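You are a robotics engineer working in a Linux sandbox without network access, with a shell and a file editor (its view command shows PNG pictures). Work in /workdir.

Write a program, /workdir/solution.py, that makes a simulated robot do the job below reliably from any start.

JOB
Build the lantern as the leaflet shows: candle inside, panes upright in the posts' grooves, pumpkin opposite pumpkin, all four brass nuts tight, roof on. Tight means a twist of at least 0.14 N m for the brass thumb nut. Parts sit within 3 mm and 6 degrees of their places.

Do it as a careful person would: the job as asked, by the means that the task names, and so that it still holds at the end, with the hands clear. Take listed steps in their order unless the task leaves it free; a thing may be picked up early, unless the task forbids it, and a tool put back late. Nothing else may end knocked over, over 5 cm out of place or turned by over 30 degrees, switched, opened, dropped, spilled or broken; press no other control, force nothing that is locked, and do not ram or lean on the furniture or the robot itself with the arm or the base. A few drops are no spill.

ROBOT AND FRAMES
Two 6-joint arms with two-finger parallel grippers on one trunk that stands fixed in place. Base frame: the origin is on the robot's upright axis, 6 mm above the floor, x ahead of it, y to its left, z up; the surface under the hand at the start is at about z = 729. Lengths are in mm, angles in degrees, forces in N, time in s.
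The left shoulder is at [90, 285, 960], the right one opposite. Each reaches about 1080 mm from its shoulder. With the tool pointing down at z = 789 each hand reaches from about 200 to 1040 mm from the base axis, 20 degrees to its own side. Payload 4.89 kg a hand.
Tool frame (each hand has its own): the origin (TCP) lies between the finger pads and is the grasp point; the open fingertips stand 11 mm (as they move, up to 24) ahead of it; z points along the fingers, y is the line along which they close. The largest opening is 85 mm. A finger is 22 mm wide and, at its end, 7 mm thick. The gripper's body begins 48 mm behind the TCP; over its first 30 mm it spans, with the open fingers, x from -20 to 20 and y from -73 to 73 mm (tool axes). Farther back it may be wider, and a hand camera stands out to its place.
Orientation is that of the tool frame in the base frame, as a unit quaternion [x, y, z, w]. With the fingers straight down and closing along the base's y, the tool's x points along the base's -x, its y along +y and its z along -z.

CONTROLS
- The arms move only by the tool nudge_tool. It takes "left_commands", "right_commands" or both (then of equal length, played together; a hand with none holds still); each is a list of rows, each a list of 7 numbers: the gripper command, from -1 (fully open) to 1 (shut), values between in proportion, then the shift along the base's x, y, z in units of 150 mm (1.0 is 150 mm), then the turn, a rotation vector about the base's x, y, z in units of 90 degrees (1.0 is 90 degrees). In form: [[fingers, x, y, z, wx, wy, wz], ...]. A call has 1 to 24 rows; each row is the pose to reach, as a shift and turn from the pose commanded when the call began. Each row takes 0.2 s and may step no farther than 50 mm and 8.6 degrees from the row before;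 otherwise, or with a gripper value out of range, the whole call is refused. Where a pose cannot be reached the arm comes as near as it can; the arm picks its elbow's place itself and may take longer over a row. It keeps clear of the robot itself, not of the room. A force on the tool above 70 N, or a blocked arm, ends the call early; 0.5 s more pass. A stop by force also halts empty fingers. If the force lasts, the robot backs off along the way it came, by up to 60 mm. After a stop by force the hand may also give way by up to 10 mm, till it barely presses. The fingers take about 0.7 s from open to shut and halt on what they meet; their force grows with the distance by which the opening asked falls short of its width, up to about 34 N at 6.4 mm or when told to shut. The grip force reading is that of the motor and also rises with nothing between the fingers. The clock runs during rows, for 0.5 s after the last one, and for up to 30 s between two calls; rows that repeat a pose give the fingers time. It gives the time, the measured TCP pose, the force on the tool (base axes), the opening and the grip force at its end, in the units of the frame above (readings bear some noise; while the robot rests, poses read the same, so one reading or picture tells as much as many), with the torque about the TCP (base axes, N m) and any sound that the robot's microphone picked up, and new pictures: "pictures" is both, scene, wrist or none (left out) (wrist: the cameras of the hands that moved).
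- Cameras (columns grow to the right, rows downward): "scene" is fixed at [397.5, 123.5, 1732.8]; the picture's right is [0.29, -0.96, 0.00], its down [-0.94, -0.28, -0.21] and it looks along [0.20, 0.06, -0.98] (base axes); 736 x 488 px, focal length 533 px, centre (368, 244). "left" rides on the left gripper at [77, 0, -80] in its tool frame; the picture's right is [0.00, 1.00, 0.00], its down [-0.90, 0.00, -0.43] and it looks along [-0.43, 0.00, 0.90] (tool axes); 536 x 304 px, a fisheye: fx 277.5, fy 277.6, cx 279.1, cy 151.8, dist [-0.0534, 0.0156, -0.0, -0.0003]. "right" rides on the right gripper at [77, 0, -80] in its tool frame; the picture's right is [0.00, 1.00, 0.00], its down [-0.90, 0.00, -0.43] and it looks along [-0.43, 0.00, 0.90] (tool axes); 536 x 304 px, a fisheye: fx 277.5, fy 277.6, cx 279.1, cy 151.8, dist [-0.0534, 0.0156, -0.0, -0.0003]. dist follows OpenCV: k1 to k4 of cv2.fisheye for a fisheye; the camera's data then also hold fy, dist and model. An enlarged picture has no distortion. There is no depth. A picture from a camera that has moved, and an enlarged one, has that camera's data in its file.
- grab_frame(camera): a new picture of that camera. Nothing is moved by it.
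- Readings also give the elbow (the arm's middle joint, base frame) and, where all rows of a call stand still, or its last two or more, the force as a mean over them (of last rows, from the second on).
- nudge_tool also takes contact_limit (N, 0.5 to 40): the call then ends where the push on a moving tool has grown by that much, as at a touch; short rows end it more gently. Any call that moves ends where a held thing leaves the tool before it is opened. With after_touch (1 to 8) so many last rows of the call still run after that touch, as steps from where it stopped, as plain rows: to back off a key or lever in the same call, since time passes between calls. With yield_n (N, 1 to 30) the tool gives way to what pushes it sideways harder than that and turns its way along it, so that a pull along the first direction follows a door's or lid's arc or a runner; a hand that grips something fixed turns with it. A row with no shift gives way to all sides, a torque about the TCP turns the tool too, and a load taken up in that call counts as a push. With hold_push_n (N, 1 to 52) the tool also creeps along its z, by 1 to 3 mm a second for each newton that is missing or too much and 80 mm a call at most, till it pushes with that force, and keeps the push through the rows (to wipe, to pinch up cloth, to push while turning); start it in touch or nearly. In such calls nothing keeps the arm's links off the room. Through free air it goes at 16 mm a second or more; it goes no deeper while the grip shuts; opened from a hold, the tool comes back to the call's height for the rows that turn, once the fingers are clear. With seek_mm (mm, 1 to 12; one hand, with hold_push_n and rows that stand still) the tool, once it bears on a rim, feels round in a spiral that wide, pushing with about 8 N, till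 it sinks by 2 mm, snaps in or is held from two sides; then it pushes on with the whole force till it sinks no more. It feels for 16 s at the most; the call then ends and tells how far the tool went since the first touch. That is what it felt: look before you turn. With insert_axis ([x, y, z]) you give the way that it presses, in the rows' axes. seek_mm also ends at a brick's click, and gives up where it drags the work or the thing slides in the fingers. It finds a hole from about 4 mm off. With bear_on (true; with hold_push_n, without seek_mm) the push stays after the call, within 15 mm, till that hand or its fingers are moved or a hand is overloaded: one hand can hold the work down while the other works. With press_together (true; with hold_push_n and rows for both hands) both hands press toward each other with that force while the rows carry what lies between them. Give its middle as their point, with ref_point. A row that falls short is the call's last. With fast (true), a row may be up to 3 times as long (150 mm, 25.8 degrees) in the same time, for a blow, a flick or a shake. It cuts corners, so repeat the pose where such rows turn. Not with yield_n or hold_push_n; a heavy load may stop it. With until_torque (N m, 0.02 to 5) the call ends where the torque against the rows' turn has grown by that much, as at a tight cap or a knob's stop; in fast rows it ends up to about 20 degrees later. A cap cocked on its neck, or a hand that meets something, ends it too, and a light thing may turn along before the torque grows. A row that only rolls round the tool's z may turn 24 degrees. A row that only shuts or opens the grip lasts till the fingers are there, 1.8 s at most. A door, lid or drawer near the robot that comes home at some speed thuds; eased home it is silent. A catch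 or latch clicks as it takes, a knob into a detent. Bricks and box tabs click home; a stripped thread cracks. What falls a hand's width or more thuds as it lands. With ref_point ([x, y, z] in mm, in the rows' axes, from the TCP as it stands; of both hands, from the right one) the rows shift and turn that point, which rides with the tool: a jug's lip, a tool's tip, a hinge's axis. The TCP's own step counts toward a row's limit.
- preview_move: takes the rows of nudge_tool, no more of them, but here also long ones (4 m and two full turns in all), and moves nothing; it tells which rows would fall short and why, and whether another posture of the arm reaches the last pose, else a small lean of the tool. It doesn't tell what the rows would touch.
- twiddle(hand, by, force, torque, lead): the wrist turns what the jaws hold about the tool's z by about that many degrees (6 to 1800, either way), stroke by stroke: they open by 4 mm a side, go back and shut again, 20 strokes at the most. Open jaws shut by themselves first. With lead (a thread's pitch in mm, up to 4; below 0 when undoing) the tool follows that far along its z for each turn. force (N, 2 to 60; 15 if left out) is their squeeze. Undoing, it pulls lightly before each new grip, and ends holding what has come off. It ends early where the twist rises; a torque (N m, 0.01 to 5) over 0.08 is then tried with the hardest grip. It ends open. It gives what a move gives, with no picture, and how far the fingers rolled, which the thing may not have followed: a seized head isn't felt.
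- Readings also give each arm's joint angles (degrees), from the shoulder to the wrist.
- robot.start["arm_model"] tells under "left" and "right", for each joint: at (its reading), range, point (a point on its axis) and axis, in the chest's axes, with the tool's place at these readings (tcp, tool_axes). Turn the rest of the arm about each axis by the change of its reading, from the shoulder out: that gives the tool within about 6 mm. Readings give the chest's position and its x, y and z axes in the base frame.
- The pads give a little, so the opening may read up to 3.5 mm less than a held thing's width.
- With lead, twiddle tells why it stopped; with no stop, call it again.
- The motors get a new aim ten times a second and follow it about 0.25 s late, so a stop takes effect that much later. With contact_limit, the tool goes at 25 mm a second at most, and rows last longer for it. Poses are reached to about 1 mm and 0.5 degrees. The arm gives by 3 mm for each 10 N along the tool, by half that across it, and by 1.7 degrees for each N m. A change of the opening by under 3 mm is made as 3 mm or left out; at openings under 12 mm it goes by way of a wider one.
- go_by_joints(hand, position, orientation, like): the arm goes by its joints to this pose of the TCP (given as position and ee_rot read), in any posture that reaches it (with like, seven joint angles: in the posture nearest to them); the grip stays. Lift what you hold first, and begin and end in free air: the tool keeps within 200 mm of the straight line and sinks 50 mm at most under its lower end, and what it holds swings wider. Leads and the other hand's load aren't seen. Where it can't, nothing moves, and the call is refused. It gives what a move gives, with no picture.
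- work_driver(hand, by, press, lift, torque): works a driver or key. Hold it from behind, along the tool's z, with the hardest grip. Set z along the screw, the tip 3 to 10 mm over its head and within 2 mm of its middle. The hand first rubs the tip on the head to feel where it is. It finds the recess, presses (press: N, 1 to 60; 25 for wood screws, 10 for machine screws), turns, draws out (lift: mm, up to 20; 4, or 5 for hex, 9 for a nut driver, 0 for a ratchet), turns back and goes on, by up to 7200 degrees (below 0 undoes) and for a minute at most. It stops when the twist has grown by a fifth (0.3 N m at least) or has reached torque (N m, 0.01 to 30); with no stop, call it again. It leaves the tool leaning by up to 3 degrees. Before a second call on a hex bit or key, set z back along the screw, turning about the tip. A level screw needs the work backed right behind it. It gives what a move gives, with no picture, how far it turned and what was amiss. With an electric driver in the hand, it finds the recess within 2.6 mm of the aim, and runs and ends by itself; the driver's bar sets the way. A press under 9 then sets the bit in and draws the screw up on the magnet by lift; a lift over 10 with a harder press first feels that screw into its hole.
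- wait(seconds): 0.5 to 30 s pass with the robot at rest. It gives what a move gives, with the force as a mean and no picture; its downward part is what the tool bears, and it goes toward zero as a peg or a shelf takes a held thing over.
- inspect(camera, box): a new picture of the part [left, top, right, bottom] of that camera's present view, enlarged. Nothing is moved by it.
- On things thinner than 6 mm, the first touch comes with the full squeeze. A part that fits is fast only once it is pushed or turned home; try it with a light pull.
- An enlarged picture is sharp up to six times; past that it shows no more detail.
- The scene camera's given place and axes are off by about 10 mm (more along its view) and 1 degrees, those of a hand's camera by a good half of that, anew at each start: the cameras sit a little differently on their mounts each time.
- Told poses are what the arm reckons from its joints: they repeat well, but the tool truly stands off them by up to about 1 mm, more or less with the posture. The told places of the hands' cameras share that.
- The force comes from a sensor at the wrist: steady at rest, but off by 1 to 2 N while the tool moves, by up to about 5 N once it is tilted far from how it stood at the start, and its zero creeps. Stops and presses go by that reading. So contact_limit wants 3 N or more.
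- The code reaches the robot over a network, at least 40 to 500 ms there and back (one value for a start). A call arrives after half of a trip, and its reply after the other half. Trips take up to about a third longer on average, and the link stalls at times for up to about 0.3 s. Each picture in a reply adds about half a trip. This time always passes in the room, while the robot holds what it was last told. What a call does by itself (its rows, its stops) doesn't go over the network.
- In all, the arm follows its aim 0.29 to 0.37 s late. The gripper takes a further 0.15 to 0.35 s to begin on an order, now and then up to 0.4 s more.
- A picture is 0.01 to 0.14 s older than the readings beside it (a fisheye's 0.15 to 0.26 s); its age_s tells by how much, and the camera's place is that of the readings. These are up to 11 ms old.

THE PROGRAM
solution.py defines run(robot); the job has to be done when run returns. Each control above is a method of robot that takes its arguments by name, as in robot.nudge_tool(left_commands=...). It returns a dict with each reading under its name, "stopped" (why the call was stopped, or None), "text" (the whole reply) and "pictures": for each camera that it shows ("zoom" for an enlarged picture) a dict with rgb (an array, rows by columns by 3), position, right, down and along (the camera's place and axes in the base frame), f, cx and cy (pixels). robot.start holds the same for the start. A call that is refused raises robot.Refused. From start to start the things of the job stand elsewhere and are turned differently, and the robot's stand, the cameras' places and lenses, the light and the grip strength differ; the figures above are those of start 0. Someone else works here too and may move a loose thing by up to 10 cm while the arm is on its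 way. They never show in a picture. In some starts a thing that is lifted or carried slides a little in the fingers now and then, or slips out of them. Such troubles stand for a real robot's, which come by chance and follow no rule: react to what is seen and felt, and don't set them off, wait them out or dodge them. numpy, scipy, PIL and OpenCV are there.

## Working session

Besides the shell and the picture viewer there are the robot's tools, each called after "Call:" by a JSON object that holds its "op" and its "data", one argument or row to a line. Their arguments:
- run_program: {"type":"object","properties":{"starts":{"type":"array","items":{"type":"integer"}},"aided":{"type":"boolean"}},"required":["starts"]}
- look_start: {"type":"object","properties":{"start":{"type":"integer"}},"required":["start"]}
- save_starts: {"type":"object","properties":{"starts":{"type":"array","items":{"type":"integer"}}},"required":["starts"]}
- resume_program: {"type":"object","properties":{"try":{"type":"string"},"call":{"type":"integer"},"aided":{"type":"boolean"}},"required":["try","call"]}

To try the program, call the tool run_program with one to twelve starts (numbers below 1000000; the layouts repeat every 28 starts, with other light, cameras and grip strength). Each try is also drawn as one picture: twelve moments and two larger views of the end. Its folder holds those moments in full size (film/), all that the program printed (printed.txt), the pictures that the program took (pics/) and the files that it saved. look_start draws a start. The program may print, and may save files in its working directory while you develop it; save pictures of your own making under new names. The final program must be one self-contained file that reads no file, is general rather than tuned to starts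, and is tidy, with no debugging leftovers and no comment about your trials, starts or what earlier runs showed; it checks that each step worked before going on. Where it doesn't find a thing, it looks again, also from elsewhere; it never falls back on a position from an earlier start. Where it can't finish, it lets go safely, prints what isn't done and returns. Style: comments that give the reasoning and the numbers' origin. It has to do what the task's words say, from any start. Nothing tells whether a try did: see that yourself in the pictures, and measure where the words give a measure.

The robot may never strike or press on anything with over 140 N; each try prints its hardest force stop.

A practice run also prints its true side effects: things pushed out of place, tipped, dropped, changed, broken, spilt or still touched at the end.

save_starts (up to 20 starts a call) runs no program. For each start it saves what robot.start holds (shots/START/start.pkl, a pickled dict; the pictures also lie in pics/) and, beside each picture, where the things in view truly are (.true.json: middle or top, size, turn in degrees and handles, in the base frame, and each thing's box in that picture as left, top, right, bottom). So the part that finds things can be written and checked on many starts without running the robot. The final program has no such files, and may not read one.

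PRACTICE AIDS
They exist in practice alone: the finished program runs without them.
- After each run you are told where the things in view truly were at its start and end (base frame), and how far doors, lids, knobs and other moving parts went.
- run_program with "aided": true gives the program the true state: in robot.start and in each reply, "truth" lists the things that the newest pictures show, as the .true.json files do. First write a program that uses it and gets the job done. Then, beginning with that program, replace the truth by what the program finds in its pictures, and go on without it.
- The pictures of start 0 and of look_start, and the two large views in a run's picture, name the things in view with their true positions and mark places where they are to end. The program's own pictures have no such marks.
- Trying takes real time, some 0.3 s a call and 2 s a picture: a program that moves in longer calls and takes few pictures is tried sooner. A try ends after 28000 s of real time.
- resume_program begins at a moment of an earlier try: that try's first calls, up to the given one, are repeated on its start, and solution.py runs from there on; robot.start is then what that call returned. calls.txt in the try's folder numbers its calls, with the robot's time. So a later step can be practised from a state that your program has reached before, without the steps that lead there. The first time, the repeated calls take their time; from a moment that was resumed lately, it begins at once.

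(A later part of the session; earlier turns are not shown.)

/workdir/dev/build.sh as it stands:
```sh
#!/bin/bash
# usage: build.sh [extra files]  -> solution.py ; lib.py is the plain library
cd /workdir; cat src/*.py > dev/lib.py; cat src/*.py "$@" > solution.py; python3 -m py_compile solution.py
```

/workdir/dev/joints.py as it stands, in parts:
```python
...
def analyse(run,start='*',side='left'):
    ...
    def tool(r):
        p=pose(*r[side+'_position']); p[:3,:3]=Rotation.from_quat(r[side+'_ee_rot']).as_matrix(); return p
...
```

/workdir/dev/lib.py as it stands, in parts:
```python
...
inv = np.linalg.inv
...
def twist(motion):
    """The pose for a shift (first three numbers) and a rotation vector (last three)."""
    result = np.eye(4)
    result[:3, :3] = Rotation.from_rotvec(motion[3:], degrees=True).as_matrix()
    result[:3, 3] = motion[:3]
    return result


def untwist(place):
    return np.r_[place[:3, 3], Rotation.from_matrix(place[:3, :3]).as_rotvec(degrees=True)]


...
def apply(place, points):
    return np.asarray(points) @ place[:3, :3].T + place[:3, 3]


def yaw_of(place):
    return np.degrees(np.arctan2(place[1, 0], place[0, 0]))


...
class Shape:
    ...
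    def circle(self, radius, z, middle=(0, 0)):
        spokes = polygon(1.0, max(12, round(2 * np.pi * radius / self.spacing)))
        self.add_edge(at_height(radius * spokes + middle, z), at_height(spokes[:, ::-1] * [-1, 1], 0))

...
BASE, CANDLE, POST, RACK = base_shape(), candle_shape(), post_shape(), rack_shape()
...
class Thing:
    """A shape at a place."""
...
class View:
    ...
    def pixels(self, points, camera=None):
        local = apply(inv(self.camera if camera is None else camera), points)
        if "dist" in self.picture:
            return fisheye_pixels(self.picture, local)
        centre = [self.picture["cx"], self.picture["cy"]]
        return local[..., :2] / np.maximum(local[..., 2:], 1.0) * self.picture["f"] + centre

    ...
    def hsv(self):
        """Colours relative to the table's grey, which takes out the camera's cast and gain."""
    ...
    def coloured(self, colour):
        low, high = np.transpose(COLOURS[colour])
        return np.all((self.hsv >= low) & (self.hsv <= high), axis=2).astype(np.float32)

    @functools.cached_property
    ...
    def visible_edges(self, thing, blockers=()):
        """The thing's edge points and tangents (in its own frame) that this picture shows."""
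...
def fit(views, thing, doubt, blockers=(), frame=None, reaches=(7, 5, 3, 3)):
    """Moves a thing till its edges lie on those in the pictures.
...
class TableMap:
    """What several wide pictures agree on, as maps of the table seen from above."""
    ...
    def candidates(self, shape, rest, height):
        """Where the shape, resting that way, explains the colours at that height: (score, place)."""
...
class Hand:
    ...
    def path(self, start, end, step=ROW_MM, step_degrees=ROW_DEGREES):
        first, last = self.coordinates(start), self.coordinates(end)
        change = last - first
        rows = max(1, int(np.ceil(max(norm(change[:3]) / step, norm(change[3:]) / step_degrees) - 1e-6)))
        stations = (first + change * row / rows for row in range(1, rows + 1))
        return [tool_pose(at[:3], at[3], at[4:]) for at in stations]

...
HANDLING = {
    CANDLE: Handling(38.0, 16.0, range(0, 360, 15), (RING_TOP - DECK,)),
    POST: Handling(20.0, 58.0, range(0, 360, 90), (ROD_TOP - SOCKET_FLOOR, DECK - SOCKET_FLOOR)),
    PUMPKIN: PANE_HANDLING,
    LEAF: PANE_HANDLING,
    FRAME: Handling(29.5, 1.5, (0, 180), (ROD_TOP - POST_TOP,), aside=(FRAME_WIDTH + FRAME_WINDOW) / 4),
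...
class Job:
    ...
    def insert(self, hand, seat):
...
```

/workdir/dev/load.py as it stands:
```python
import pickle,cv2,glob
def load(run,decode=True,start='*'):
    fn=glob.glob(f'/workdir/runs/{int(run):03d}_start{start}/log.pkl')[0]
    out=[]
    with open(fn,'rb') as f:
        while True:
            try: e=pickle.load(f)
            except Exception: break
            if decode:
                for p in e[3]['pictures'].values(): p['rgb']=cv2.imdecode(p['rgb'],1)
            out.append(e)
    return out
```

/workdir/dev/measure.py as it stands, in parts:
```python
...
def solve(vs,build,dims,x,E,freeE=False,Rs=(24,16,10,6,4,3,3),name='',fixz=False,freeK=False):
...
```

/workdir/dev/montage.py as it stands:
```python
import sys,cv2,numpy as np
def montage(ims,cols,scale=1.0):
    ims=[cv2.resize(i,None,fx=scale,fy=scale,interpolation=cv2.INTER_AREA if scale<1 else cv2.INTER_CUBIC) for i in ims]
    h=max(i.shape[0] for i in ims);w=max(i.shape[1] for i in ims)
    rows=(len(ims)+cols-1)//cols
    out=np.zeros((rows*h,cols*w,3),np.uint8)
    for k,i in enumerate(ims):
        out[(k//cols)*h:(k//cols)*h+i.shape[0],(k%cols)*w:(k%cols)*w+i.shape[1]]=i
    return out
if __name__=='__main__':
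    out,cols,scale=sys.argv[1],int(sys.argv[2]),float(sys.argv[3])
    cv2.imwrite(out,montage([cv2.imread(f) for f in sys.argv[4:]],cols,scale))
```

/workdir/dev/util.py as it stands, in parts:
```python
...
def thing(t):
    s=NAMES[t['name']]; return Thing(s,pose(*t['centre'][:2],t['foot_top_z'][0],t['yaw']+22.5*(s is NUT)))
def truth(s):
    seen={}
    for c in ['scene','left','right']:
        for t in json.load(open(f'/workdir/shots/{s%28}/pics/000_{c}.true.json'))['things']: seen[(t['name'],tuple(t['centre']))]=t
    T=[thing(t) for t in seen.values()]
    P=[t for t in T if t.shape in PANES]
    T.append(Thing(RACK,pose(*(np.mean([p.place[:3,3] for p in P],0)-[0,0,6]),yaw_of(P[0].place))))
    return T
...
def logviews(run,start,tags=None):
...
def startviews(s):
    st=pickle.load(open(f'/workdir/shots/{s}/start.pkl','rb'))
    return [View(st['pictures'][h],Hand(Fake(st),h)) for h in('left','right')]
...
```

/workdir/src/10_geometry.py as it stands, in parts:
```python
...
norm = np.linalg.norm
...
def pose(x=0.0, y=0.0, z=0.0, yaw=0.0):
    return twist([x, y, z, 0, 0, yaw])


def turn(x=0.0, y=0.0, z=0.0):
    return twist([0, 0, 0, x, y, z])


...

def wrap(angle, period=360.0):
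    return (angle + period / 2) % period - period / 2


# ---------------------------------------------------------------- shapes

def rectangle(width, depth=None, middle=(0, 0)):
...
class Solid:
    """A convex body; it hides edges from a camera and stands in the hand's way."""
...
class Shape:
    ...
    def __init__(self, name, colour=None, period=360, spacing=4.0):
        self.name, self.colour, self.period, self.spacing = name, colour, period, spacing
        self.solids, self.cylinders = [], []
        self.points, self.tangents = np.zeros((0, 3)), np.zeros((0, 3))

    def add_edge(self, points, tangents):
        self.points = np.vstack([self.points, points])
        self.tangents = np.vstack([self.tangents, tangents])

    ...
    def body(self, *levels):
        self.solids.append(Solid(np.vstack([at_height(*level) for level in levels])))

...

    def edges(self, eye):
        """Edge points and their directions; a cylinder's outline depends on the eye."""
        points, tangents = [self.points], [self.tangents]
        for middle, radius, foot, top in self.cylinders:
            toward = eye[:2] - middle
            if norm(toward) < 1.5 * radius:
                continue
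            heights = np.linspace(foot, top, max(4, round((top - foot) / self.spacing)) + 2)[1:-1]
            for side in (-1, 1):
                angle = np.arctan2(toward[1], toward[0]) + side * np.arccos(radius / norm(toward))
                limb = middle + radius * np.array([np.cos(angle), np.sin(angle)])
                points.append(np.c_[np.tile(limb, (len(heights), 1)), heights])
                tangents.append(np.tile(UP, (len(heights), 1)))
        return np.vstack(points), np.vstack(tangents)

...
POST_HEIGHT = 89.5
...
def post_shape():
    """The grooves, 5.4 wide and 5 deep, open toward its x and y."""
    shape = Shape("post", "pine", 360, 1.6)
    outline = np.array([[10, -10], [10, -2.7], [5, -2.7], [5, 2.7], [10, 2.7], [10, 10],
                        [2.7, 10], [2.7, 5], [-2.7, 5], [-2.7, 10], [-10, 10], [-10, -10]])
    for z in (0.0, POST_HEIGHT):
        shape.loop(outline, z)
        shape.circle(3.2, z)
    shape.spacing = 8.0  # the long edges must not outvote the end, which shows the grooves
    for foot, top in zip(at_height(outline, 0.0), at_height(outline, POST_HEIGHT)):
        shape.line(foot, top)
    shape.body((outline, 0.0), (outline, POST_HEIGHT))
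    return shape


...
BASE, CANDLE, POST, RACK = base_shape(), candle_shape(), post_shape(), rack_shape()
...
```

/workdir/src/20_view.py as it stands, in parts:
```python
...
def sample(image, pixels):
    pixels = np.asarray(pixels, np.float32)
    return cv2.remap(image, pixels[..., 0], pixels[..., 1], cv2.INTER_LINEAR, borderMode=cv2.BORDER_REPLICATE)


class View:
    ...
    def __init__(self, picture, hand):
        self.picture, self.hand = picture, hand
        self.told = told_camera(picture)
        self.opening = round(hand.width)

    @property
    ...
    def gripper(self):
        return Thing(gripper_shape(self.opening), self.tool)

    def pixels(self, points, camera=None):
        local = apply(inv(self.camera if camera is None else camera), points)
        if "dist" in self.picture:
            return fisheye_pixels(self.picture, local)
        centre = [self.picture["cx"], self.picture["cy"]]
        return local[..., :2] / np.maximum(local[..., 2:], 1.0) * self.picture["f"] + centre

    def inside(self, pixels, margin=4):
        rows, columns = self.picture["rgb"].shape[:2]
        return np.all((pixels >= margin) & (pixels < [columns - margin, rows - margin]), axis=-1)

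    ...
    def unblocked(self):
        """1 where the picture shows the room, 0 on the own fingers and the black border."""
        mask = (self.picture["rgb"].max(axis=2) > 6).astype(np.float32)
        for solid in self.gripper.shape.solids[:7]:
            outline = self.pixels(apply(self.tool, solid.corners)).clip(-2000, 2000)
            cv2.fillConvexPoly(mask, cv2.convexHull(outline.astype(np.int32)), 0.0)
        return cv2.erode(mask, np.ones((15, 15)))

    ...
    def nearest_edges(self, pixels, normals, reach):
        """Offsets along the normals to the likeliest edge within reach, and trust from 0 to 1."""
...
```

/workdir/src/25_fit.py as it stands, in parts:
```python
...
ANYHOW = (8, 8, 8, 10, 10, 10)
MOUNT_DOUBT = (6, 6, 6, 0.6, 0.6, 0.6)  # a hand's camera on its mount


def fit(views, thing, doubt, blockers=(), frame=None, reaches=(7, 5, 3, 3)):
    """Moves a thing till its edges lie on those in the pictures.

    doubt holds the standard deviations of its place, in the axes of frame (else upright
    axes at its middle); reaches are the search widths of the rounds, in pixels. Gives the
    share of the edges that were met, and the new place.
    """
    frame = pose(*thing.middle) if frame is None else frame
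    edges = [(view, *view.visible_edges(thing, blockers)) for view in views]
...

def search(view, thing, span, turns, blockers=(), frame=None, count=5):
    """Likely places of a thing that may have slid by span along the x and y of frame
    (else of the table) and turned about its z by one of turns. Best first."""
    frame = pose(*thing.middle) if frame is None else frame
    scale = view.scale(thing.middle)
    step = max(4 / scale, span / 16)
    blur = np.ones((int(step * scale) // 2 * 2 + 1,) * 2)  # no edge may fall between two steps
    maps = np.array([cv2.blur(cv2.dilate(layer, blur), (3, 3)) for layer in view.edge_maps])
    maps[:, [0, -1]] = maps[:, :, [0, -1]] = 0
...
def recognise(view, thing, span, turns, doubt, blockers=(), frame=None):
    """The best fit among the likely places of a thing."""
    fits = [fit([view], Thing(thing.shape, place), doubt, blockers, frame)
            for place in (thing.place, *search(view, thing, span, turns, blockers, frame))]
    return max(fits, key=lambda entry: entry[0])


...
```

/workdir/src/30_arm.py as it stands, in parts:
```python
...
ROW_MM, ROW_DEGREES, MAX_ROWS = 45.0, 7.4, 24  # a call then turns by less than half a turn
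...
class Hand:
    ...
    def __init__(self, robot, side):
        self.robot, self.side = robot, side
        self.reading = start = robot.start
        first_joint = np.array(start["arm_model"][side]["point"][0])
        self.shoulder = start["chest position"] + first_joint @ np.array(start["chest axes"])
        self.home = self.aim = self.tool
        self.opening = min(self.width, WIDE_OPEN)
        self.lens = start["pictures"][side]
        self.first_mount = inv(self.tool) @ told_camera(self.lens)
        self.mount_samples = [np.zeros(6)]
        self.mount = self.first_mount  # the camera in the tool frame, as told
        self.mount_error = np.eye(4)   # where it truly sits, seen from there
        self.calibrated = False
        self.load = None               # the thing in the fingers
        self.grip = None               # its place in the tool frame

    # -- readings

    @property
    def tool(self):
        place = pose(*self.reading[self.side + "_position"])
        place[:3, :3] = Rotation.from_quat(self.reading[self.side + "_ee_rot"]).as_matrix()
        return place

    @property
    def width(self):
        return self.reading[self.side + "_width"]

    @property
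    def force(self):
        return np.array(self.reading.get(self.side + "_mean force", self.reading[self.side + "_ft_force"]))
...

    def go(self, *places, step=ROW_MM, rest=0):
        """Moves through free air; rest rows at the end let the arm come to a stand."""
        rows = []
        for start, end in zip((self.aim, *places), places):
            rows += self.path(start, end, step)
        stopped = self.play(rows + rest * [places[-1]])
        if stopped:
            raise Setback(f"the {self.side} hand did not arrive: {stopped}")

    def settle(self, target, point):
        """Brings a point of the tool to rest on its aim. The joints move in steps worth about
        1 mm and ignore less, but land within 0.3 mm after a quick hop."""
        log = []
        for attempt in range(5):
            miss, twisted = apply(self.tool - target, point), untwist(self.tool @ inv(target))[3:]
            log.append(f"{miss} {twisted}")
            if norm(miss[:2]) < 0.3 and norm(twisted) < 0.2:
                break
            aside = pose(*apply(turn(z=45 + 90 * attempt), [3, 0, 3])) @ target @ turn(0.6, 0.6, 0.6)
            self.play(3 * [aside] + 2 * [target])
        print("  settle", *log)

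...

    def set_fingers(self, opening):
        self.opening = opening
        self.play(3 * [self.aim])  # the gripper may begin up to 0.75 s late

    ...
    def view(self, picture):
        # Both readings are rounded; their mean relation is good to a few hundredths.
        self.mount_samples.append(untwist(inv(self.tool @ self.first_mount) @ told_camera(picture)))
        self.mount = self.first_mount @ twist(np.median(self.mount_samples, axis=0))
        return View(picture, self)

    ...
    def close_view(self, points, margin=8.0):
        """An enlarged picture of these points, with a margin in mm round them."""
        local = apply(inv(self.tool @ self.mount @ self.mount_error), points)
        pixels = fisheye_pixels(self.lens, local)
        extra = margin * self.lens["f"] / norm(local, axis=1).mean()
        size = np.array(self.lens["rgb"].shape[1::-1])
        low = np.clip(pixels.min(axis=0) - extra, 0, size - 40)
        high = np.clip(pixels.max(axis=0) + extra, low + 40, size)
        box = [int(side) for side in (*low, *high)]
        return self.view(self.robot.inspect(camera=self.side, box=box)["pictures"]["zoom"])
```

Call:
{"op": "run_program", "data": {
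  "starts": [0],
  "aided": true
}}

```text
start 0: the program ran to its end; ended at 213 s after 173 calls; force stops 0; side effects: none; picture: runs/013_start0/film.png
truly, at the start (base frame, mm): lantern base middle [554.0, 93.0, 791.0], turned -45.0 degrees; grooved post middle [491.0, 405.0, 774.0], turned -82.0 degrees; grooved post middle [585.0, 523.0, 774.0], turned 22.0 degrees; grooved post middle [757.0, 448.0, 774.0], turned -89.0 degrees; grooved post middle [706.0, 506.0, 774.0], turned 177.0 degrees; pumpkin pane middle [579.0, 304.0, 778.0], turned -127.0 degrees; leaf pane middle [544.0, 330.0, 778.0], turned -127.0 degrees; pumpkin pane middle [614.0, 277.0, 778.0], turned -127.0 degrees; leaf pane middle [649.0, 250.0, 778.0], turned -127.0 degrees; battery candle middle [694.0, 26.0, 759.0], turned 180.0 degrees; lantern frame middle [621.0, -90.0, 734.0], turned -6.0 degrees; lantern roof middle [736.0, -44.0, 749.0], turned 88.0 degrees; brass thumb nut middle [706.0, 145.0, 738.0], turned -146.0 degrees; brass thumb nut middle [369.0, -21.0, 738.0], turned -86.0 degrees; brass thumb nut middle [570.0, -184.0, 738.0], turned 92.0 degrees; brass thumb nut middle [755.0, 85.0, 738.0], turned -169.0 degrees
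truly, at the end (base frame, mm): lantern base middle [554.0, 93.0, 791.0], turned -45.0 degrees; grooved post middle [491.0, 405.0, 774.0], turned -82.0 degrees; grooved post middle [585.0, 523.0, 774.0], turned 22.0 degrees; grooved post middle [757.0, 448.0, 774.0], turned -89.0 degrees; grooved post middle [706.0, 506.0, 774.0], turned 177.0 degrees; pumpkin pane middle [579.0, 304.0, 778.0], turned -127.0 degrees; leaf pane middle [544.0, 330.0, 778.0], turned -127.0 degrees; pumpkin pane middle [614.0, 277.0, 778.0], turned -127.0 degrees; leaf pane middle [649.0, 250.0, 778.0], turned -127.0 degrees; battery candle middle [694.0, 26.0, 759.0], turned 180.0 degrees; lantern frame middle [621.0, -90.0, 734.0], turned -6.0 degrees; lantern roof middle [736.0, -44.0, 749.0], turned 88.0 degrees; brass thumb nut middle [706.0, 145.0, 738.0], turned -146.0 degrees; brass thumb nut middle [369.0, -21.0, 738.0], turned -86.0 degrees; brass thumb nut middle [570.0, -184.0, 738.0], turned 92.0 degrees; brass thumb nut middle [755.0, 85.0, 738.0], turned -169.0 degrees
(560, 'direct') mean [-0.49 0.27 0.08 -0.09 -0.14 -0.07 -0.29 0.14] std [0.27 0.27 0.23 0.08 0.10 0.07 0.31 0.32]
(560, 'up5') mean [-0.64 -0.09 -0.07 -0.10 -0.14 -0.08 -0.44 -0.23] std [0.26 0.25 0.30 0.08 0.10 0.07 0.22 0.29]
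(560, 'tan+up') mean [-0.52 0.05 -0.07 -0.10 -0.14 -0.08 -0.33 -0.09] std [0.27 0.28 0.16 0.08 0.10 0.07 0.25 0.34]
(560, 'tan+up rot2') mean [-0.38 0.11 0.16 -0.11 -0.17 -0.05 -0.14 -0.05] std [0.24 0.24 0.11 0.06 0.08 0.08 0.27 0.28]
(560, 'big') mean [-0.67 0.25 -0.07 -0.11 -0.18 -0.05 -0.41 0.10] std [0.32 0.32 0.19 0.05 0.07 0.08 0.36 0.34]
(560, 'slowdown') mean [-0.42 0.02 0.09 -0.11 -0.17 -0.04 -0.18 -0.14] std [0.17 0.15 0.24 0.06 0.07 0.08 0.18 0.15]
(720, 'direct') mean [-0.63 0.18 -0.02 -0.04 -0.01 0.04 -0.61 0.13] std [0.24 0.15 0.22 0.12 0.06 0.09 0.20 0.23]
(720, 'up5') mean [-0.55 0.07 -0.14 -0.04 -0.01 0.05 -0.54 0.02] std [0.24 0.17 0.24 0.12 0.06 0.09 0.20 0.27]
(720, 'tan+up') mean [-0.56 0.18 -0.04 -0.03 -0.01 0.04 -0.55 0.13] std [0.19 0.20 0.18 0.12 0.07 0.09 0.15 0.25]
(720, 'tan+up rot2') mean [-0.64 0.20 -0.03 -0.02 0.01 0.01 -0.65 0.18] std [0.21 0.22 0.09 0.12 0.09 0.08 0.27 0.27]
(720, 'big') mean [-0.72 0.21 0.21 -0.02 0.01 0.01 -0.74 0.18] std [0.12 0.19 0.11 0.12 0.09 0.08 0.14 0.24]
(720, 'slowdown') mean [-0.75 0.11 -0.08 -0.02 0.02 0.00 -0.77 0.09] std [0.25 0.19 0.26 0.12 0.10 0.08 0.23 0.28]
[559.80 120.30 1000.10 -170.02 0.22 0.13 -0.00] None
```

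```bash
cd /workdir && cat > tmp/a.py <<'E'
import sys,time; sys.path.insert(0,'/workdir/dev')
from util import *
vs=logviews(13,0); H=vs[0].hand
import joints
L=load(13,False); A={n:(st,e,c) for n,st,e,c in joints.analyse(13)}
R={n:r for n,_,_,r,_ in L}
E=[]
for v in vs:
        H.reading=R[v.n-1]; t=H.tool; d=np.r_[(v.tool-t)[:3,3],untwist(v.tool@inv(t))[3:]]
        E.append(np.r_[A[v.n-1][2][:3],A[v.n-1][2]+d]); 
E=np.array(E); print(E[:20]); print(untwist(inv(H.first_mount)@H.mount)); print(E[:42].std(0),E[42:].std(0),np.diff(E,axis=0).std(0)/2**.5)
E
python3 tmp/a.py
```

```text
[[-0.59  0.42 -0.2  -0.73  0.77 -0.31  0.03  0.02 -0.12]
 [-0.66  0.28 -0.3  -0.51  0.22 -0.33  0.03  0.03 -0.13]
 [-0.14  0.32 -0.3  -0.29  0.36 -0.23  0.02  0.03 -0.11]
 [-0.35  0.58  0.2  -0.47  0.51  0.14 -0.09 -0.01 -0.08]
 [-0.86  0.59  0.1  -0.94  0.72 -0.13 -0.09 -0.04 -0.08]
 [-0.54  0.2   0.   -0.34  0.21 -0.14 -0.09 -0.03 -0.08]
 [-0.6   0.15  0.1  -0.4   0.17 -0.04 -0.09 -0.03 -0.08]
 [-0.42 -0.05 -0.4  -0.33 -0.03 -0.45 -0.09 -0.02 -0.08]
 [-0.71  0.64  0.1  -0.63  0.36  0.04 -0.09 -0.01 -0.09]
 [-0.32  0.41  0.5  -0.17  0.24  0.3  -0.06 -0.13  0.06]
 [-0.14  0.33  0.3  -0.25  0.55  0.23 -0.07 -0.16  0.06]
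 [-0.04  0.09  0.2  -0.26 -0.07  0.53 -0.05 -0.15  0.06]
 [ 0.04  0.46  0.3  -0.18  0.29  0.53 -0.06 -0.15  0.05]
 [-0.5  -0.37  0.3  -0.71 -0.54  0.53 -0.06 -0.15  0.05]
 [-0.06  0.29 -0.3  -0.28  0.32 -0.28 -0.05 -0.15  0.05]
 [-0.16  0.06  0.1  -0.23  0.24  0.19 -0.17 -0.18 -0.1 ]
 [-0.29 -0.01 -0.1  -0.36  0.18 -0.12 -0.16 -0.17 -0.11]
 [-0.44  0.07  0.2  -0.53  0.17  0.38 -0.17 -0.17 -0.09]
 [-0.68  0.25  0.3  -0.85  0.36  0.19 -0.16 -0.18 -0.11]
 [-1.01  0.1  -0.3  -0.9  -0.03 -0.24 -0.18 -0.16 -0.1 ]]
[-0.25  0.32  0.03 -0.01  0.02  0.03]
[0.33 0.27 0.24 0.28 0.29 0.23 0.07 0.09 0.08] [0.25 0.22 0.22 0.22 0.19 0.22 0.12 0.08 0.09] [0.23 0.21 0.22 0.21 0.22 0.21 0.04 0.03 0.03]
```

```bash
cd /workdir
cat > tmp/a.py <<'E'
import sys,time; sys.path.insert(0,'/workdir/dev')
from util import *
vs=logviews(9,0); vs[0].hand.mount_error=twist([-1.25,1.55,-11.62,0.49,-0.36,0.09])
vs=vs[13:]
ims=[]
for k in (1,3):
    v=vs[8*k+3]
    R=[fit([v],Thing(POST,v.tool@inv(g)),(3,.3,3,.3,5,.3),frame=v.tool)+(g,) for g in HANDLING[POST].grasps]
    q,p,g=max(R,key=lambda e:e[0]); print([round(r[0],2) for r in R],untwist(inv(v.tool)@p@g))
    im=cv2.resize(v.picture['rgb'][...,::-1],None,fx=3,fy=3,interpolation=cv2.INTER_CUBIC)
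    P,_=v.visible_edges(Thing(POST,p))
    for u in v.pixels(apply(p,P)): cv2.circle(im,tuple(int(round(a*3+1)) for a in u),1,(255,0,0),-1)
    ims+=[im[100:400,500:1100],im[950:1500,500:1100]]
cv2.imwrite('tmp/m1.png',np.hstack([np.vstack(ims[:2]),np.vstack(ims[2:])]))
E
python3 tmp/a.py
```

```text
[0.66, 0.7, 0.47, 0.46] [-1.51 -0.12  0.95 -0.35  0.58  0.15]
[0.79, 0.74, 0.54, 0.6] [-1.35  0.08  0.97  0.22  0.72 -0.06]
```

View /workdir/tmp/m1.png

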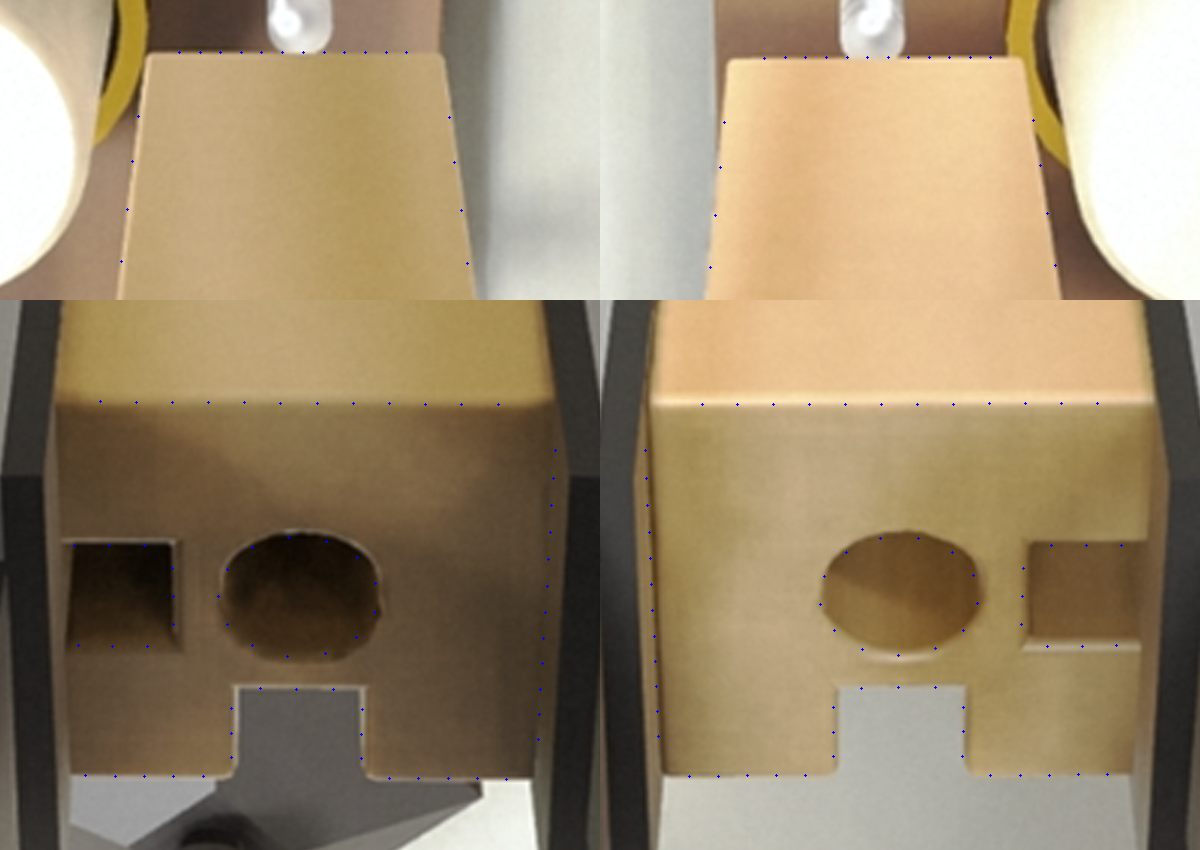

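```bash
cd /workdir && python3 - <<'E'
import re
def sub(f,a,b,n=1):
    s=open(f).read(); assert a in s,(f,a); open(f,'w').write(s.replace(a,b,n))
g='src/10_geometry.py'
sub(g,'''def wrap(angle, period=360.0):
    return (angle + period / 2) % period - period / 2
''','''def wrap(angle, period=360.0):
    return (angle + period / 2) % period - period / 2


QUARTERS = [turn(z=90 * k) for k in range(4)]
''')
sub(g,'''        self.solids, self.cylinders = [], []
''','''        self.solids, self.cylinders = [], []
        self.lookalikes = []  # turns after which only details tell the difference
''')
sub(g,'''    def edges(self, eye):''','''    def include(self, shape, seat):
        """Adds another shape that stands upright on that seat."""
        self.add_edge(apply(seat, shape.points[::2]), shape.tangents[::2] @ seat[:3, :3].T)
        self.solids += [Solid(apply(seat, solid.corners)) for solid in shape.solids]
        self.cylinders += [(apply(seat, [*middle, 0])[:2], radius, foot + seat[2, 3], top + seat[2, 3])
                           for middle, radius, foot, top in shape.cylinders]

    def edges(self, eye):''')
sub(g,'''    shape.body((outline, 0.0), (outline, POST_HEIGHT))
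''','''    shape.body((outline, 0.0), (outline, POST_HEIGHT))
    shape.lookalikes = QUARTERS[1:]
''')
f='src/25_fit.py'
sub(f,'MOUNT_DOUBT = (6, 6, 6, 0.6, 0.6, 0.6)','MOUNT_DOUBT = (6, 6, 10, 0.6, 0.6, 0.6)')
sub(f,'''    fits = [fit([view], Thing(thing.shape, place), doubt, blockers, frame)
            for place in (thing.place, *search(view, thing, span, turns, blockers, frame))]
    return max(fits, key=lambda entry: entry[0])
''','''    def best(places):
        return max((fit(view, Thing(thing.shape, place), doubt, blockers, frame) for place in places),
                   key=lambda entry: entry[0])

    _, place = best([thing.place, *search(view, thing, span, turns, blockers, frame)])
    return best([place] + [place @ lookalike for lookalike in thing.shape.lookalikes])
''')
s=open(f).read()
a=s.index('def fit('); b=s.index('def search(')
s=s[:a]+'''def fit(view, thing, doubt, blockers=(), frame=None):
    """Moves a thing till its edges lie on those in the picture.

    doubt holds the standard deviations of its place, in the axes of frame (else upright
    axes at its middle). Gives the share of the edges that were met, and the new place.
    """
    points, tangents = view.visible_edges(thing, blockers)
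    if len(points) < 10:
        return 0.0, thing.place
    frame = pose(*thing.middle) if frame is None else frame
    in_frame, stiffness, state = inv(frame) @ thing.place, np.power(doubt, -2.0), np.zeros(6)

    def place(at):
        return frame @ twist(at) @ in_frame

    for reach in (7, 5, 3, 3):  # pixels
        pixels, normals = view.outline(place(state), points, tangents)
        offsets, trust = view.nearest_edges(pixels, normals, reach)
        nudged = np.array([view.pixels(apply(place(state + 0.01 * step), points)) for step in np.eye(6)])
        slopes = ((nudged - pixels) * normals).sum(axis=2).T / 0.01
        change = np.zeros(6)
        for tolerance in np.geomspace(reach / 2, reach / 6, 6):
            # Neighbouring points share their errors, hence the weight of only a half each.
            weights = 0.5 * trust / (1 + ((offsets - slopes @ change) / tolerance) ** 2)
            change = np.linalg.solve(slopes.T * weights @ slopes + np.diag(stiffness),
                                     slopes.T * weights @ offsets - state * stiffness)
        state += change
    met = (trust > 0.1) * np.exp(-((offsets - slopes @ change) / 1.5) ** 2)
    return float(met.mean()), place(state)


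'''+s[b:]
open(f,'w').write(s)
v='src/20_view.py'
sub(v,'''        self.opening = round(hand.width)
''','''        self.opening, self.load, self.grip = round(hand.width), hand.load, hand.grip
''')
sub(v,'''    def pixels(self, points''','''    @property
    def held(self):
        return [Thing(self.load, self.tool @ self.grip)] if self.load else []

    def pixels(self, points''')
sub(v,'''"""1 where the picture shows the room, 0 on the own fingers and the black border."""''','''"""1 where the picture shows the room, 0 on the fingers, their load and the black border."""''')
sub(v,'''        for solid in self.gripper.shape.solids[:7]:
            outline = self.pixels(apply(self.tool, solid.corners)).clip(-2000, 2000)
            cv2.fillConvexPoly(mask, cv2.convexHull(outline.astype(np.int32)), 0.0)
''','''        for thing in (self.gripper, *self.held):
            for solid in thing.shape.solids[:7]:  # the rest of the hand is behind the camera
                outline = self.pixels(apply(thing.place, solid.corners)).clip(-2000, 2000)
                cv2.fillConvexPoly(mask, cv2.convexHull(outline.astype(np.int32)), 0.0)
''')
a='src/30_arm.py'
s=open(a).read()
i=s.index('    def settle('); j=s.index('    def set_fingers')
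s=s[:i]+'''    def settle(self, target, point):
        """Brings a point of the tool onto its aim. The arm lands up to 1 mm and half a degree
        off, but reads where it is, and small moves keep the same offset."""
        self.go(target, rest=1)
        for share in (1.0, 0.6, 0.6):
            miss, askew = apply(self.tool - target, point), untwist(inv(target) @ self.tool)[3:]
            if norm(miss[:2]) < 0.3 and norm(askew) < 0.2:
                break
            self.aim = self.aim @ twist(share * untwist(inv(self.aim) @ self.tool))
            self.go(target, rest=1)

'''+s[j:]
s=s.replace('''    def go(self, *places, step=ROW_MM, rest=0):''','''    def go(self, *places, step=ROW_MM, step_degrees=ROW_DEGREES, rest=0):''').replace('self.path(start, end, step)\n','self.path(start, end, step, step_degrees)\n')
s=s.replace('''        extra = margin * self.lens["f"] / norm(local, axis=1).mean()
''','''        scale = self.lens["f"] / norm(local, axis=1).mean()
        # At least 80 mm across: any closer, the bevels on the edges show as edges of their own.
        extra = max(margin * scale, (80 * scale - np.ptp(pixels, axis=0).max()) / 2)
''')
s=s.replace('# the thing in the fingers','# the shape in the fingers')
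s=s.replace('''        self.grip = None               # its place in the tool frame
''','''        self.grip = None               # its place in the tool frame
        self.grip_seen = None          # the same, as a picture alone gave it
''')
open(a,'w').write(s)
E
cat > tmp/a.py <<'E'
import sys,time; sys.path.insert(0,'/workdir/dev')
from util import *
ims=[]
for s in range(28):
    T=truth(s); c=[t for t in T if t.shape is CANDLE][0]
    for v in startviews(s):
        u=v.pixels(apply(c.place,[[10,0,45],[-10,0,45],[0,10,45],[0,-10,45],[0,0,53]]))
        if not (v.inside(u,20).all() and sample(v.unblocked,u[None]).min()>0): continue
        h=sample(v.hsv,u[None])[0]; print(s,np.median(h[:4],0),h[4],np.median(v.picture['rgb']),end=' | ' if len(ims)%2==0 else '\n')
        x,y=u[4].astype(int); ims.append(v.picture['rgb'][y-20:y+20,x-20:x+20,::-1])
cv2.imwrite('tmp/m1.png',montage(ims,10,3))
E
dev/build.sh; python3 tmp/a.py
```

```text
0 [44.13  0.16  0.8 ] [38.61  0.08  0.39] 159.0 | 0 [35.48  0.13  1.  ] [36.74  0.2   1.  ] 171.0
1 [36.87  0.16  1.03] [36.72  0.12  1.09] 168.0 | 2 [110.69   0.04   1.26] [42.07  0.12  1.21] 185.0
3 [41.43  0.14  1.3 ] [39.46  0.19  1.26] 167.0 | 4 [38.41  0.14  0.93] [39.59  0.12  0.95] 190.0
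4 [36.96  0.14  0.97] [39.26  0.23  0.99] 143.0 | 5 [41.58  0.1   1.2 ] [43.06  0.07  1.4 ] 174.0
5 [51.48  0.07  1.42] [38.82  0.5   1.21] 163.0 | 6 [47.22  0.11  1.09] [94.73  0.01  1.05] 181.0
6 [46.96  0.11  1.31] [39.69  0.48  1.01] 169.0 | 7 [46.25  0.12  1.29] [41.25  0.18  1.21] 183.0
7 [52.59  0.1   1.29] [40.59  0.25  1.2 ] 183.0 | 8 [37.51  0.15  0.96] [37.01  0.26  0.91] 190.0
8 [38.62  0.12  0.95] [36.54  0.14  0.99] 143.0 | 9 [96.49  0.11  1.19] [120.16   0.11   1.2 ] 162.0
9 [42.03  0.09  1.14] [40.64  0.11  1.3 ] 149.0 | 10 [36.54  0.12  1.1 ] [35.18  0.15  1.17] 159.0
11 [38.57  0.13  1.02] [40.29  0.27  0.98] 153.0 | 13 [38.89  0.15  1.23] [37.74  0.37  1.  ] 168.0
13 [39.    0.17  1.25] [37.2   0.19  1.21] 148.0 | 14 [43.13  0.17  1.23] [44.15  0.18  1.23] 178.0
14 [51.53  0.13  1.33] [39.36  0.4   1.18] 185.0 | 15 [36.37  0.16  1.2 ] [34.37  0.17  1.11] 195.0
16 [66.1   0.05  1.2 ] [57.73  0.03  1.16] 185.0 | 16 [100.16   0.02   1.25] [42.71  0.28  1.17] 193.0
17 [38.11  0.15  1.33] [36.92  0.42  0.97] 150.0 | 17 [35.11  0.16  1.26] [37.08  0.4   1.23] 166.0
18 [38.62  0.13  1.01] [36.09  0.14  1.22] 135.0 | 18 [35.22  0.17  1.19] [37.63  0.36  1.14] 166.0
19 [36.93  0.16  1.1 ] [34.49  0.21  1.11] 146.0 | 19 [37.25  0.13  1.11] [34.94  0.15  1.18] 180.0
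20 [46.82  0.05  1.26] [50.5   0.03  1.35] 167.0 | 21 [41.21  0.15  1.3 ] [37.91  0.22  1.13] 160.0
21 [37.97  0.13  1.15] [37.47  0.08  1.12] 167.0 | 22 [34.63  0.15  1.18] [35.11  0.18  1.23] 134.0
23 [33.52  0.16  1.11] [35.7   0.35  0.87] 162.0 | 23 [34.41  0.15  1.17] [33.09  0.18  1.17] 183.0
25 [31.91  0.13  1.06] [37.95  0.33  0.93] 194.0 | 26 [46.01  0.08  1.2 ] [40.41  0.26  1.29] 173.0
26 [52.44  0.08  1.28] [48.27  0.14  1.34] 174.0 | 27 [30.6   0.14  1.13] [38.59  0.34  1.  ] 166.0
```

View /workdir/tmp/m1.png

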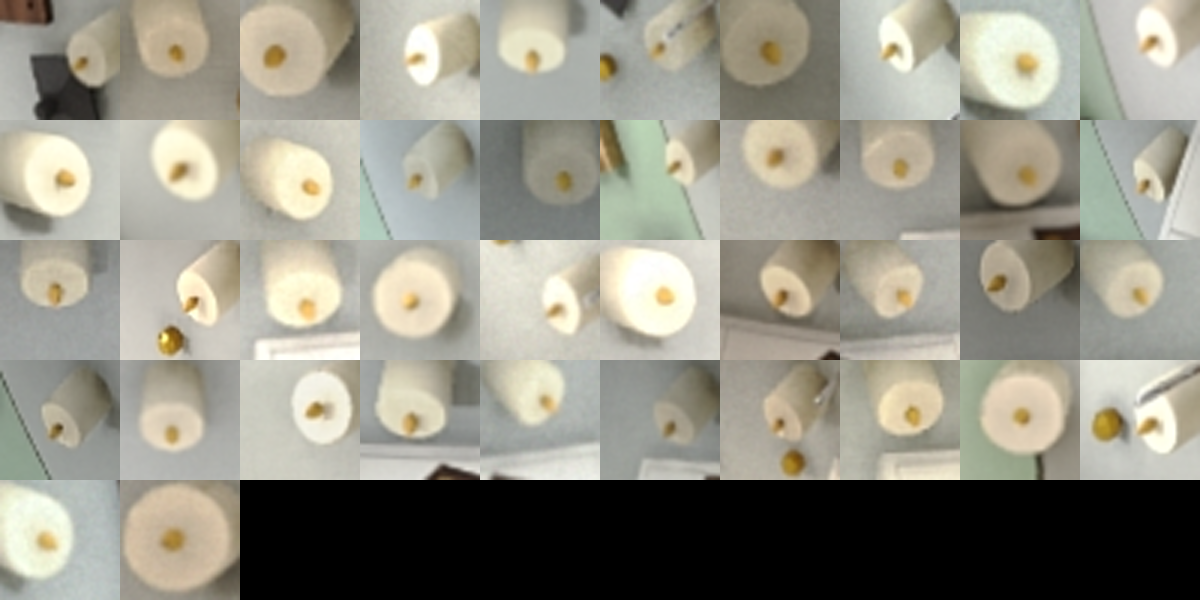

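```bash
cd /workdir && cat > dev/sub.py <<'E'
def sub(f,a,b,n=1):
    import glob
    f=glob.glob(f'/workdir/src/*{f}*')[0] if '/' not in f else f
    s=open(f).read(); assert a in s,(f,a); open(f,'w').write(s.replace(a,b,n))
def between(f,a,b,new):
    import glob
    f=glob.glob(f'/workdir/src/*{f}*')[0] if '/' not in f else f
    s=open(f).read(); i=s.index(a); j=s.index(b,i+1) if b else len(s); open(f,'w').write(s[:i]+new+s[j:])
E
PYTHONPATH=dev python3 - <<'E'
from sub import *
sub('view','''        return np.all((self.hsv >= low) & (self.hsv <= high), axis=2).astype(np.float32)
''','''        mask = np.all((self.hsv >= low) & (self.hsv <= high), axis=2)
        if colour == "cream":  # in bright light it burns out, and its hue is lost
            mask |= (self.picture["rgb"].max(axis=2) > 245) & (self.hsv[..., 1] < 0.2) & (self.hsv[..., 2] > 1.1)
        return mask.astype(np.float32)
''')
E
cat > tmp/a.py <<'E'
import sys,time; sys.path.insert(0,'/workdir/dev')
from util import *
ims=[]
for s in(0,1,3,5,12):
    vs=logviews(8,s); T=truth(s); t0=time.time(); M=TableMap(vs,T[0].place[2,3] if T[0].shape is BASE else 735)
    print('start',s)
    for sh,rest,h in((CANDLE,pose(),32),(CANDLE,pose(),42),(RACK,pose(),18)):
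        c=M.candidates(sh,rest,h); tt=[t for t in T if t.shape is sh]; o=[]
        for sc,p in c[:len(tt)+4]:
            t=min(tt,key=lambda t:norm(t.place[:2,3]-p[:2,3])); d=norm(t.place[:2,3]-p[:2,3])
            o.append(f'{sc:.2f}:'+(f'{d:.0f}mm/{wrap(yaw_of(p)-yaw_of(t.place),180):.0f}' if d<25 else 'X'+str(p[:2,3].round())))
        print('  ',sh.name,*o)
    ims.append(cv2.cvtColor((M.layers['cream',42][::-1,::-1]*255).astype(np.uint8),cv2.COLOR_GRAY2BGR))
cv2.imwrite('tmp/m1.png',montage(ims,3,1))
E
dev/build.sh; python3 tmp/a.py
```

```text
start 0
   candle 0.62:X[1076.  465.] 0.56:7mm/0 0.52:X[1116.  465.] 0.42:X[ 596. -547.] 0.42:X[ 832. -415.]
   candle 0.66:X[1064.  461.] 0.55:X[1116.  465.] 0.43:7mm/0 0.42:X[ 832. -407.] 0.39:X[ 268. -487.]
   rack 0.51:X[ 608. -391.] 0.43:2mm/-0 0.23:X[744. 501.]
start 1
   candle 0.77:2mm/77 0.50:X[ 789. -590.] 0.45:X[ 797. -482.] 0.45:X[ 617. -634.] 0.40:X[ 665. -634.]
   candle 0.74:3mm/77 0.44:X[ 785. -578.] 0.44:X[ 789. -470.] 0.35:X[ 561. -570.] 0.34:X[ 537. -606.]
   rack 0.56:X[ 573. -430.] 0.46:4mm/-0 0.31:X[553. 426.] 0.27:X[ 601. -610.]
start 3
   candle 0.68:6mm/-35 0.57:X[ 892. -469.] 0.45:X[ 772. -525.] 0.45:X[ 884. -357.] 0.45:X[ 644. -501.]
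   candle 0.70:6mm/-35 0.56:X[ 884. -457.] 0.46:X[ 756. -549.] 0.46:X[ 876. -349.] 0.46:X[ 640. -489.]
   rack 0.58:X[ 652. -317.] 0.48:9mm/-2 0.39:X[ 716. -549.] 0.30:X[596. 551.] 0.28:X[ 672. -549.]
start 5
   candle 0.61:9mm/24 0.53:X[ 596. -687.] 0.51:X[ 904. -475.] 0.49:X[ 652. -687.] 0.45:X[ 768. -647.]
   candle 0.60:9mm/24 0.50:X[ 592. -671.] 0.46:X[1056.  201.] 0.46:X[ 764. -635.] 0.45:X[1076. -283.]
   rack 0.55:X[ 560. -471.] 0.43:6mm/3 0.32:X[672. 277.] 0.26:X[568. 285.] 0.23:X[ 628. -691.]
start 12
   candle 0.52:X[ 848. -503.] 0.47:X[ 848. -399.] 0.35:X[1044.  273.] 0.33:X[ 612. -511.] 0.33:X[1092.   41.]
   candle 0.47:X[ 840. -487.] 0.42:X[ 840. -387.] 0.40:X[1032.  273.] 0.35:X[1080.  269.] 0.32:X[ 700. -491.]
   rack 0.53:X[ 624. -351.] 0.35:2mm/-2 0.30:X[596. 353.] 0.26:X[692. 377.]
```

```bash
cd /workdir && cat > tmp/a.py <<'E'
import sys,time; sys.path.insert(0,'/workdir/dev')
from util import *
D={}
for s in range(28):
    T=truth(s); b=[t for t in T if t.shape is BASE][0]
    for t in T: D.setdefault(t.shape.name,[]).append(norm((t.place-b.place)[:2,3]))
print({k:(round(min(v)),round(max(v))) for k,v in D.items()})
vs=logviews(8,12); T=truth(12); c=[t for t in T if t.shape is CANDLE][0]; print(c.place[:3,3])
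ims=[]
for v in vs:
    u=v.pixels(c.middle)
    if v.inside(u): ims+=[v.picture['rgb'][...,::-1],cv2.cvtColor((v.coloured('cream')*255).astype(np.uint8),cv2.COLOR_GRAY2BGR)]
cv2.imwrite('tmp/m1.png',montage(ims,4,.7))
E
python3 tmp/a.py
```

```text
{'base': (0, 0), 'post': (119, 617), 'pumpkin pane': (132, 376), 'leaf pane': (134, 390), 'candle': (126, 374), 'frame': (166, 407), 'roof': (138, 422), 'nut': (103, 469), 'rack': (132, 373)}
[400.  16. 729.]
```

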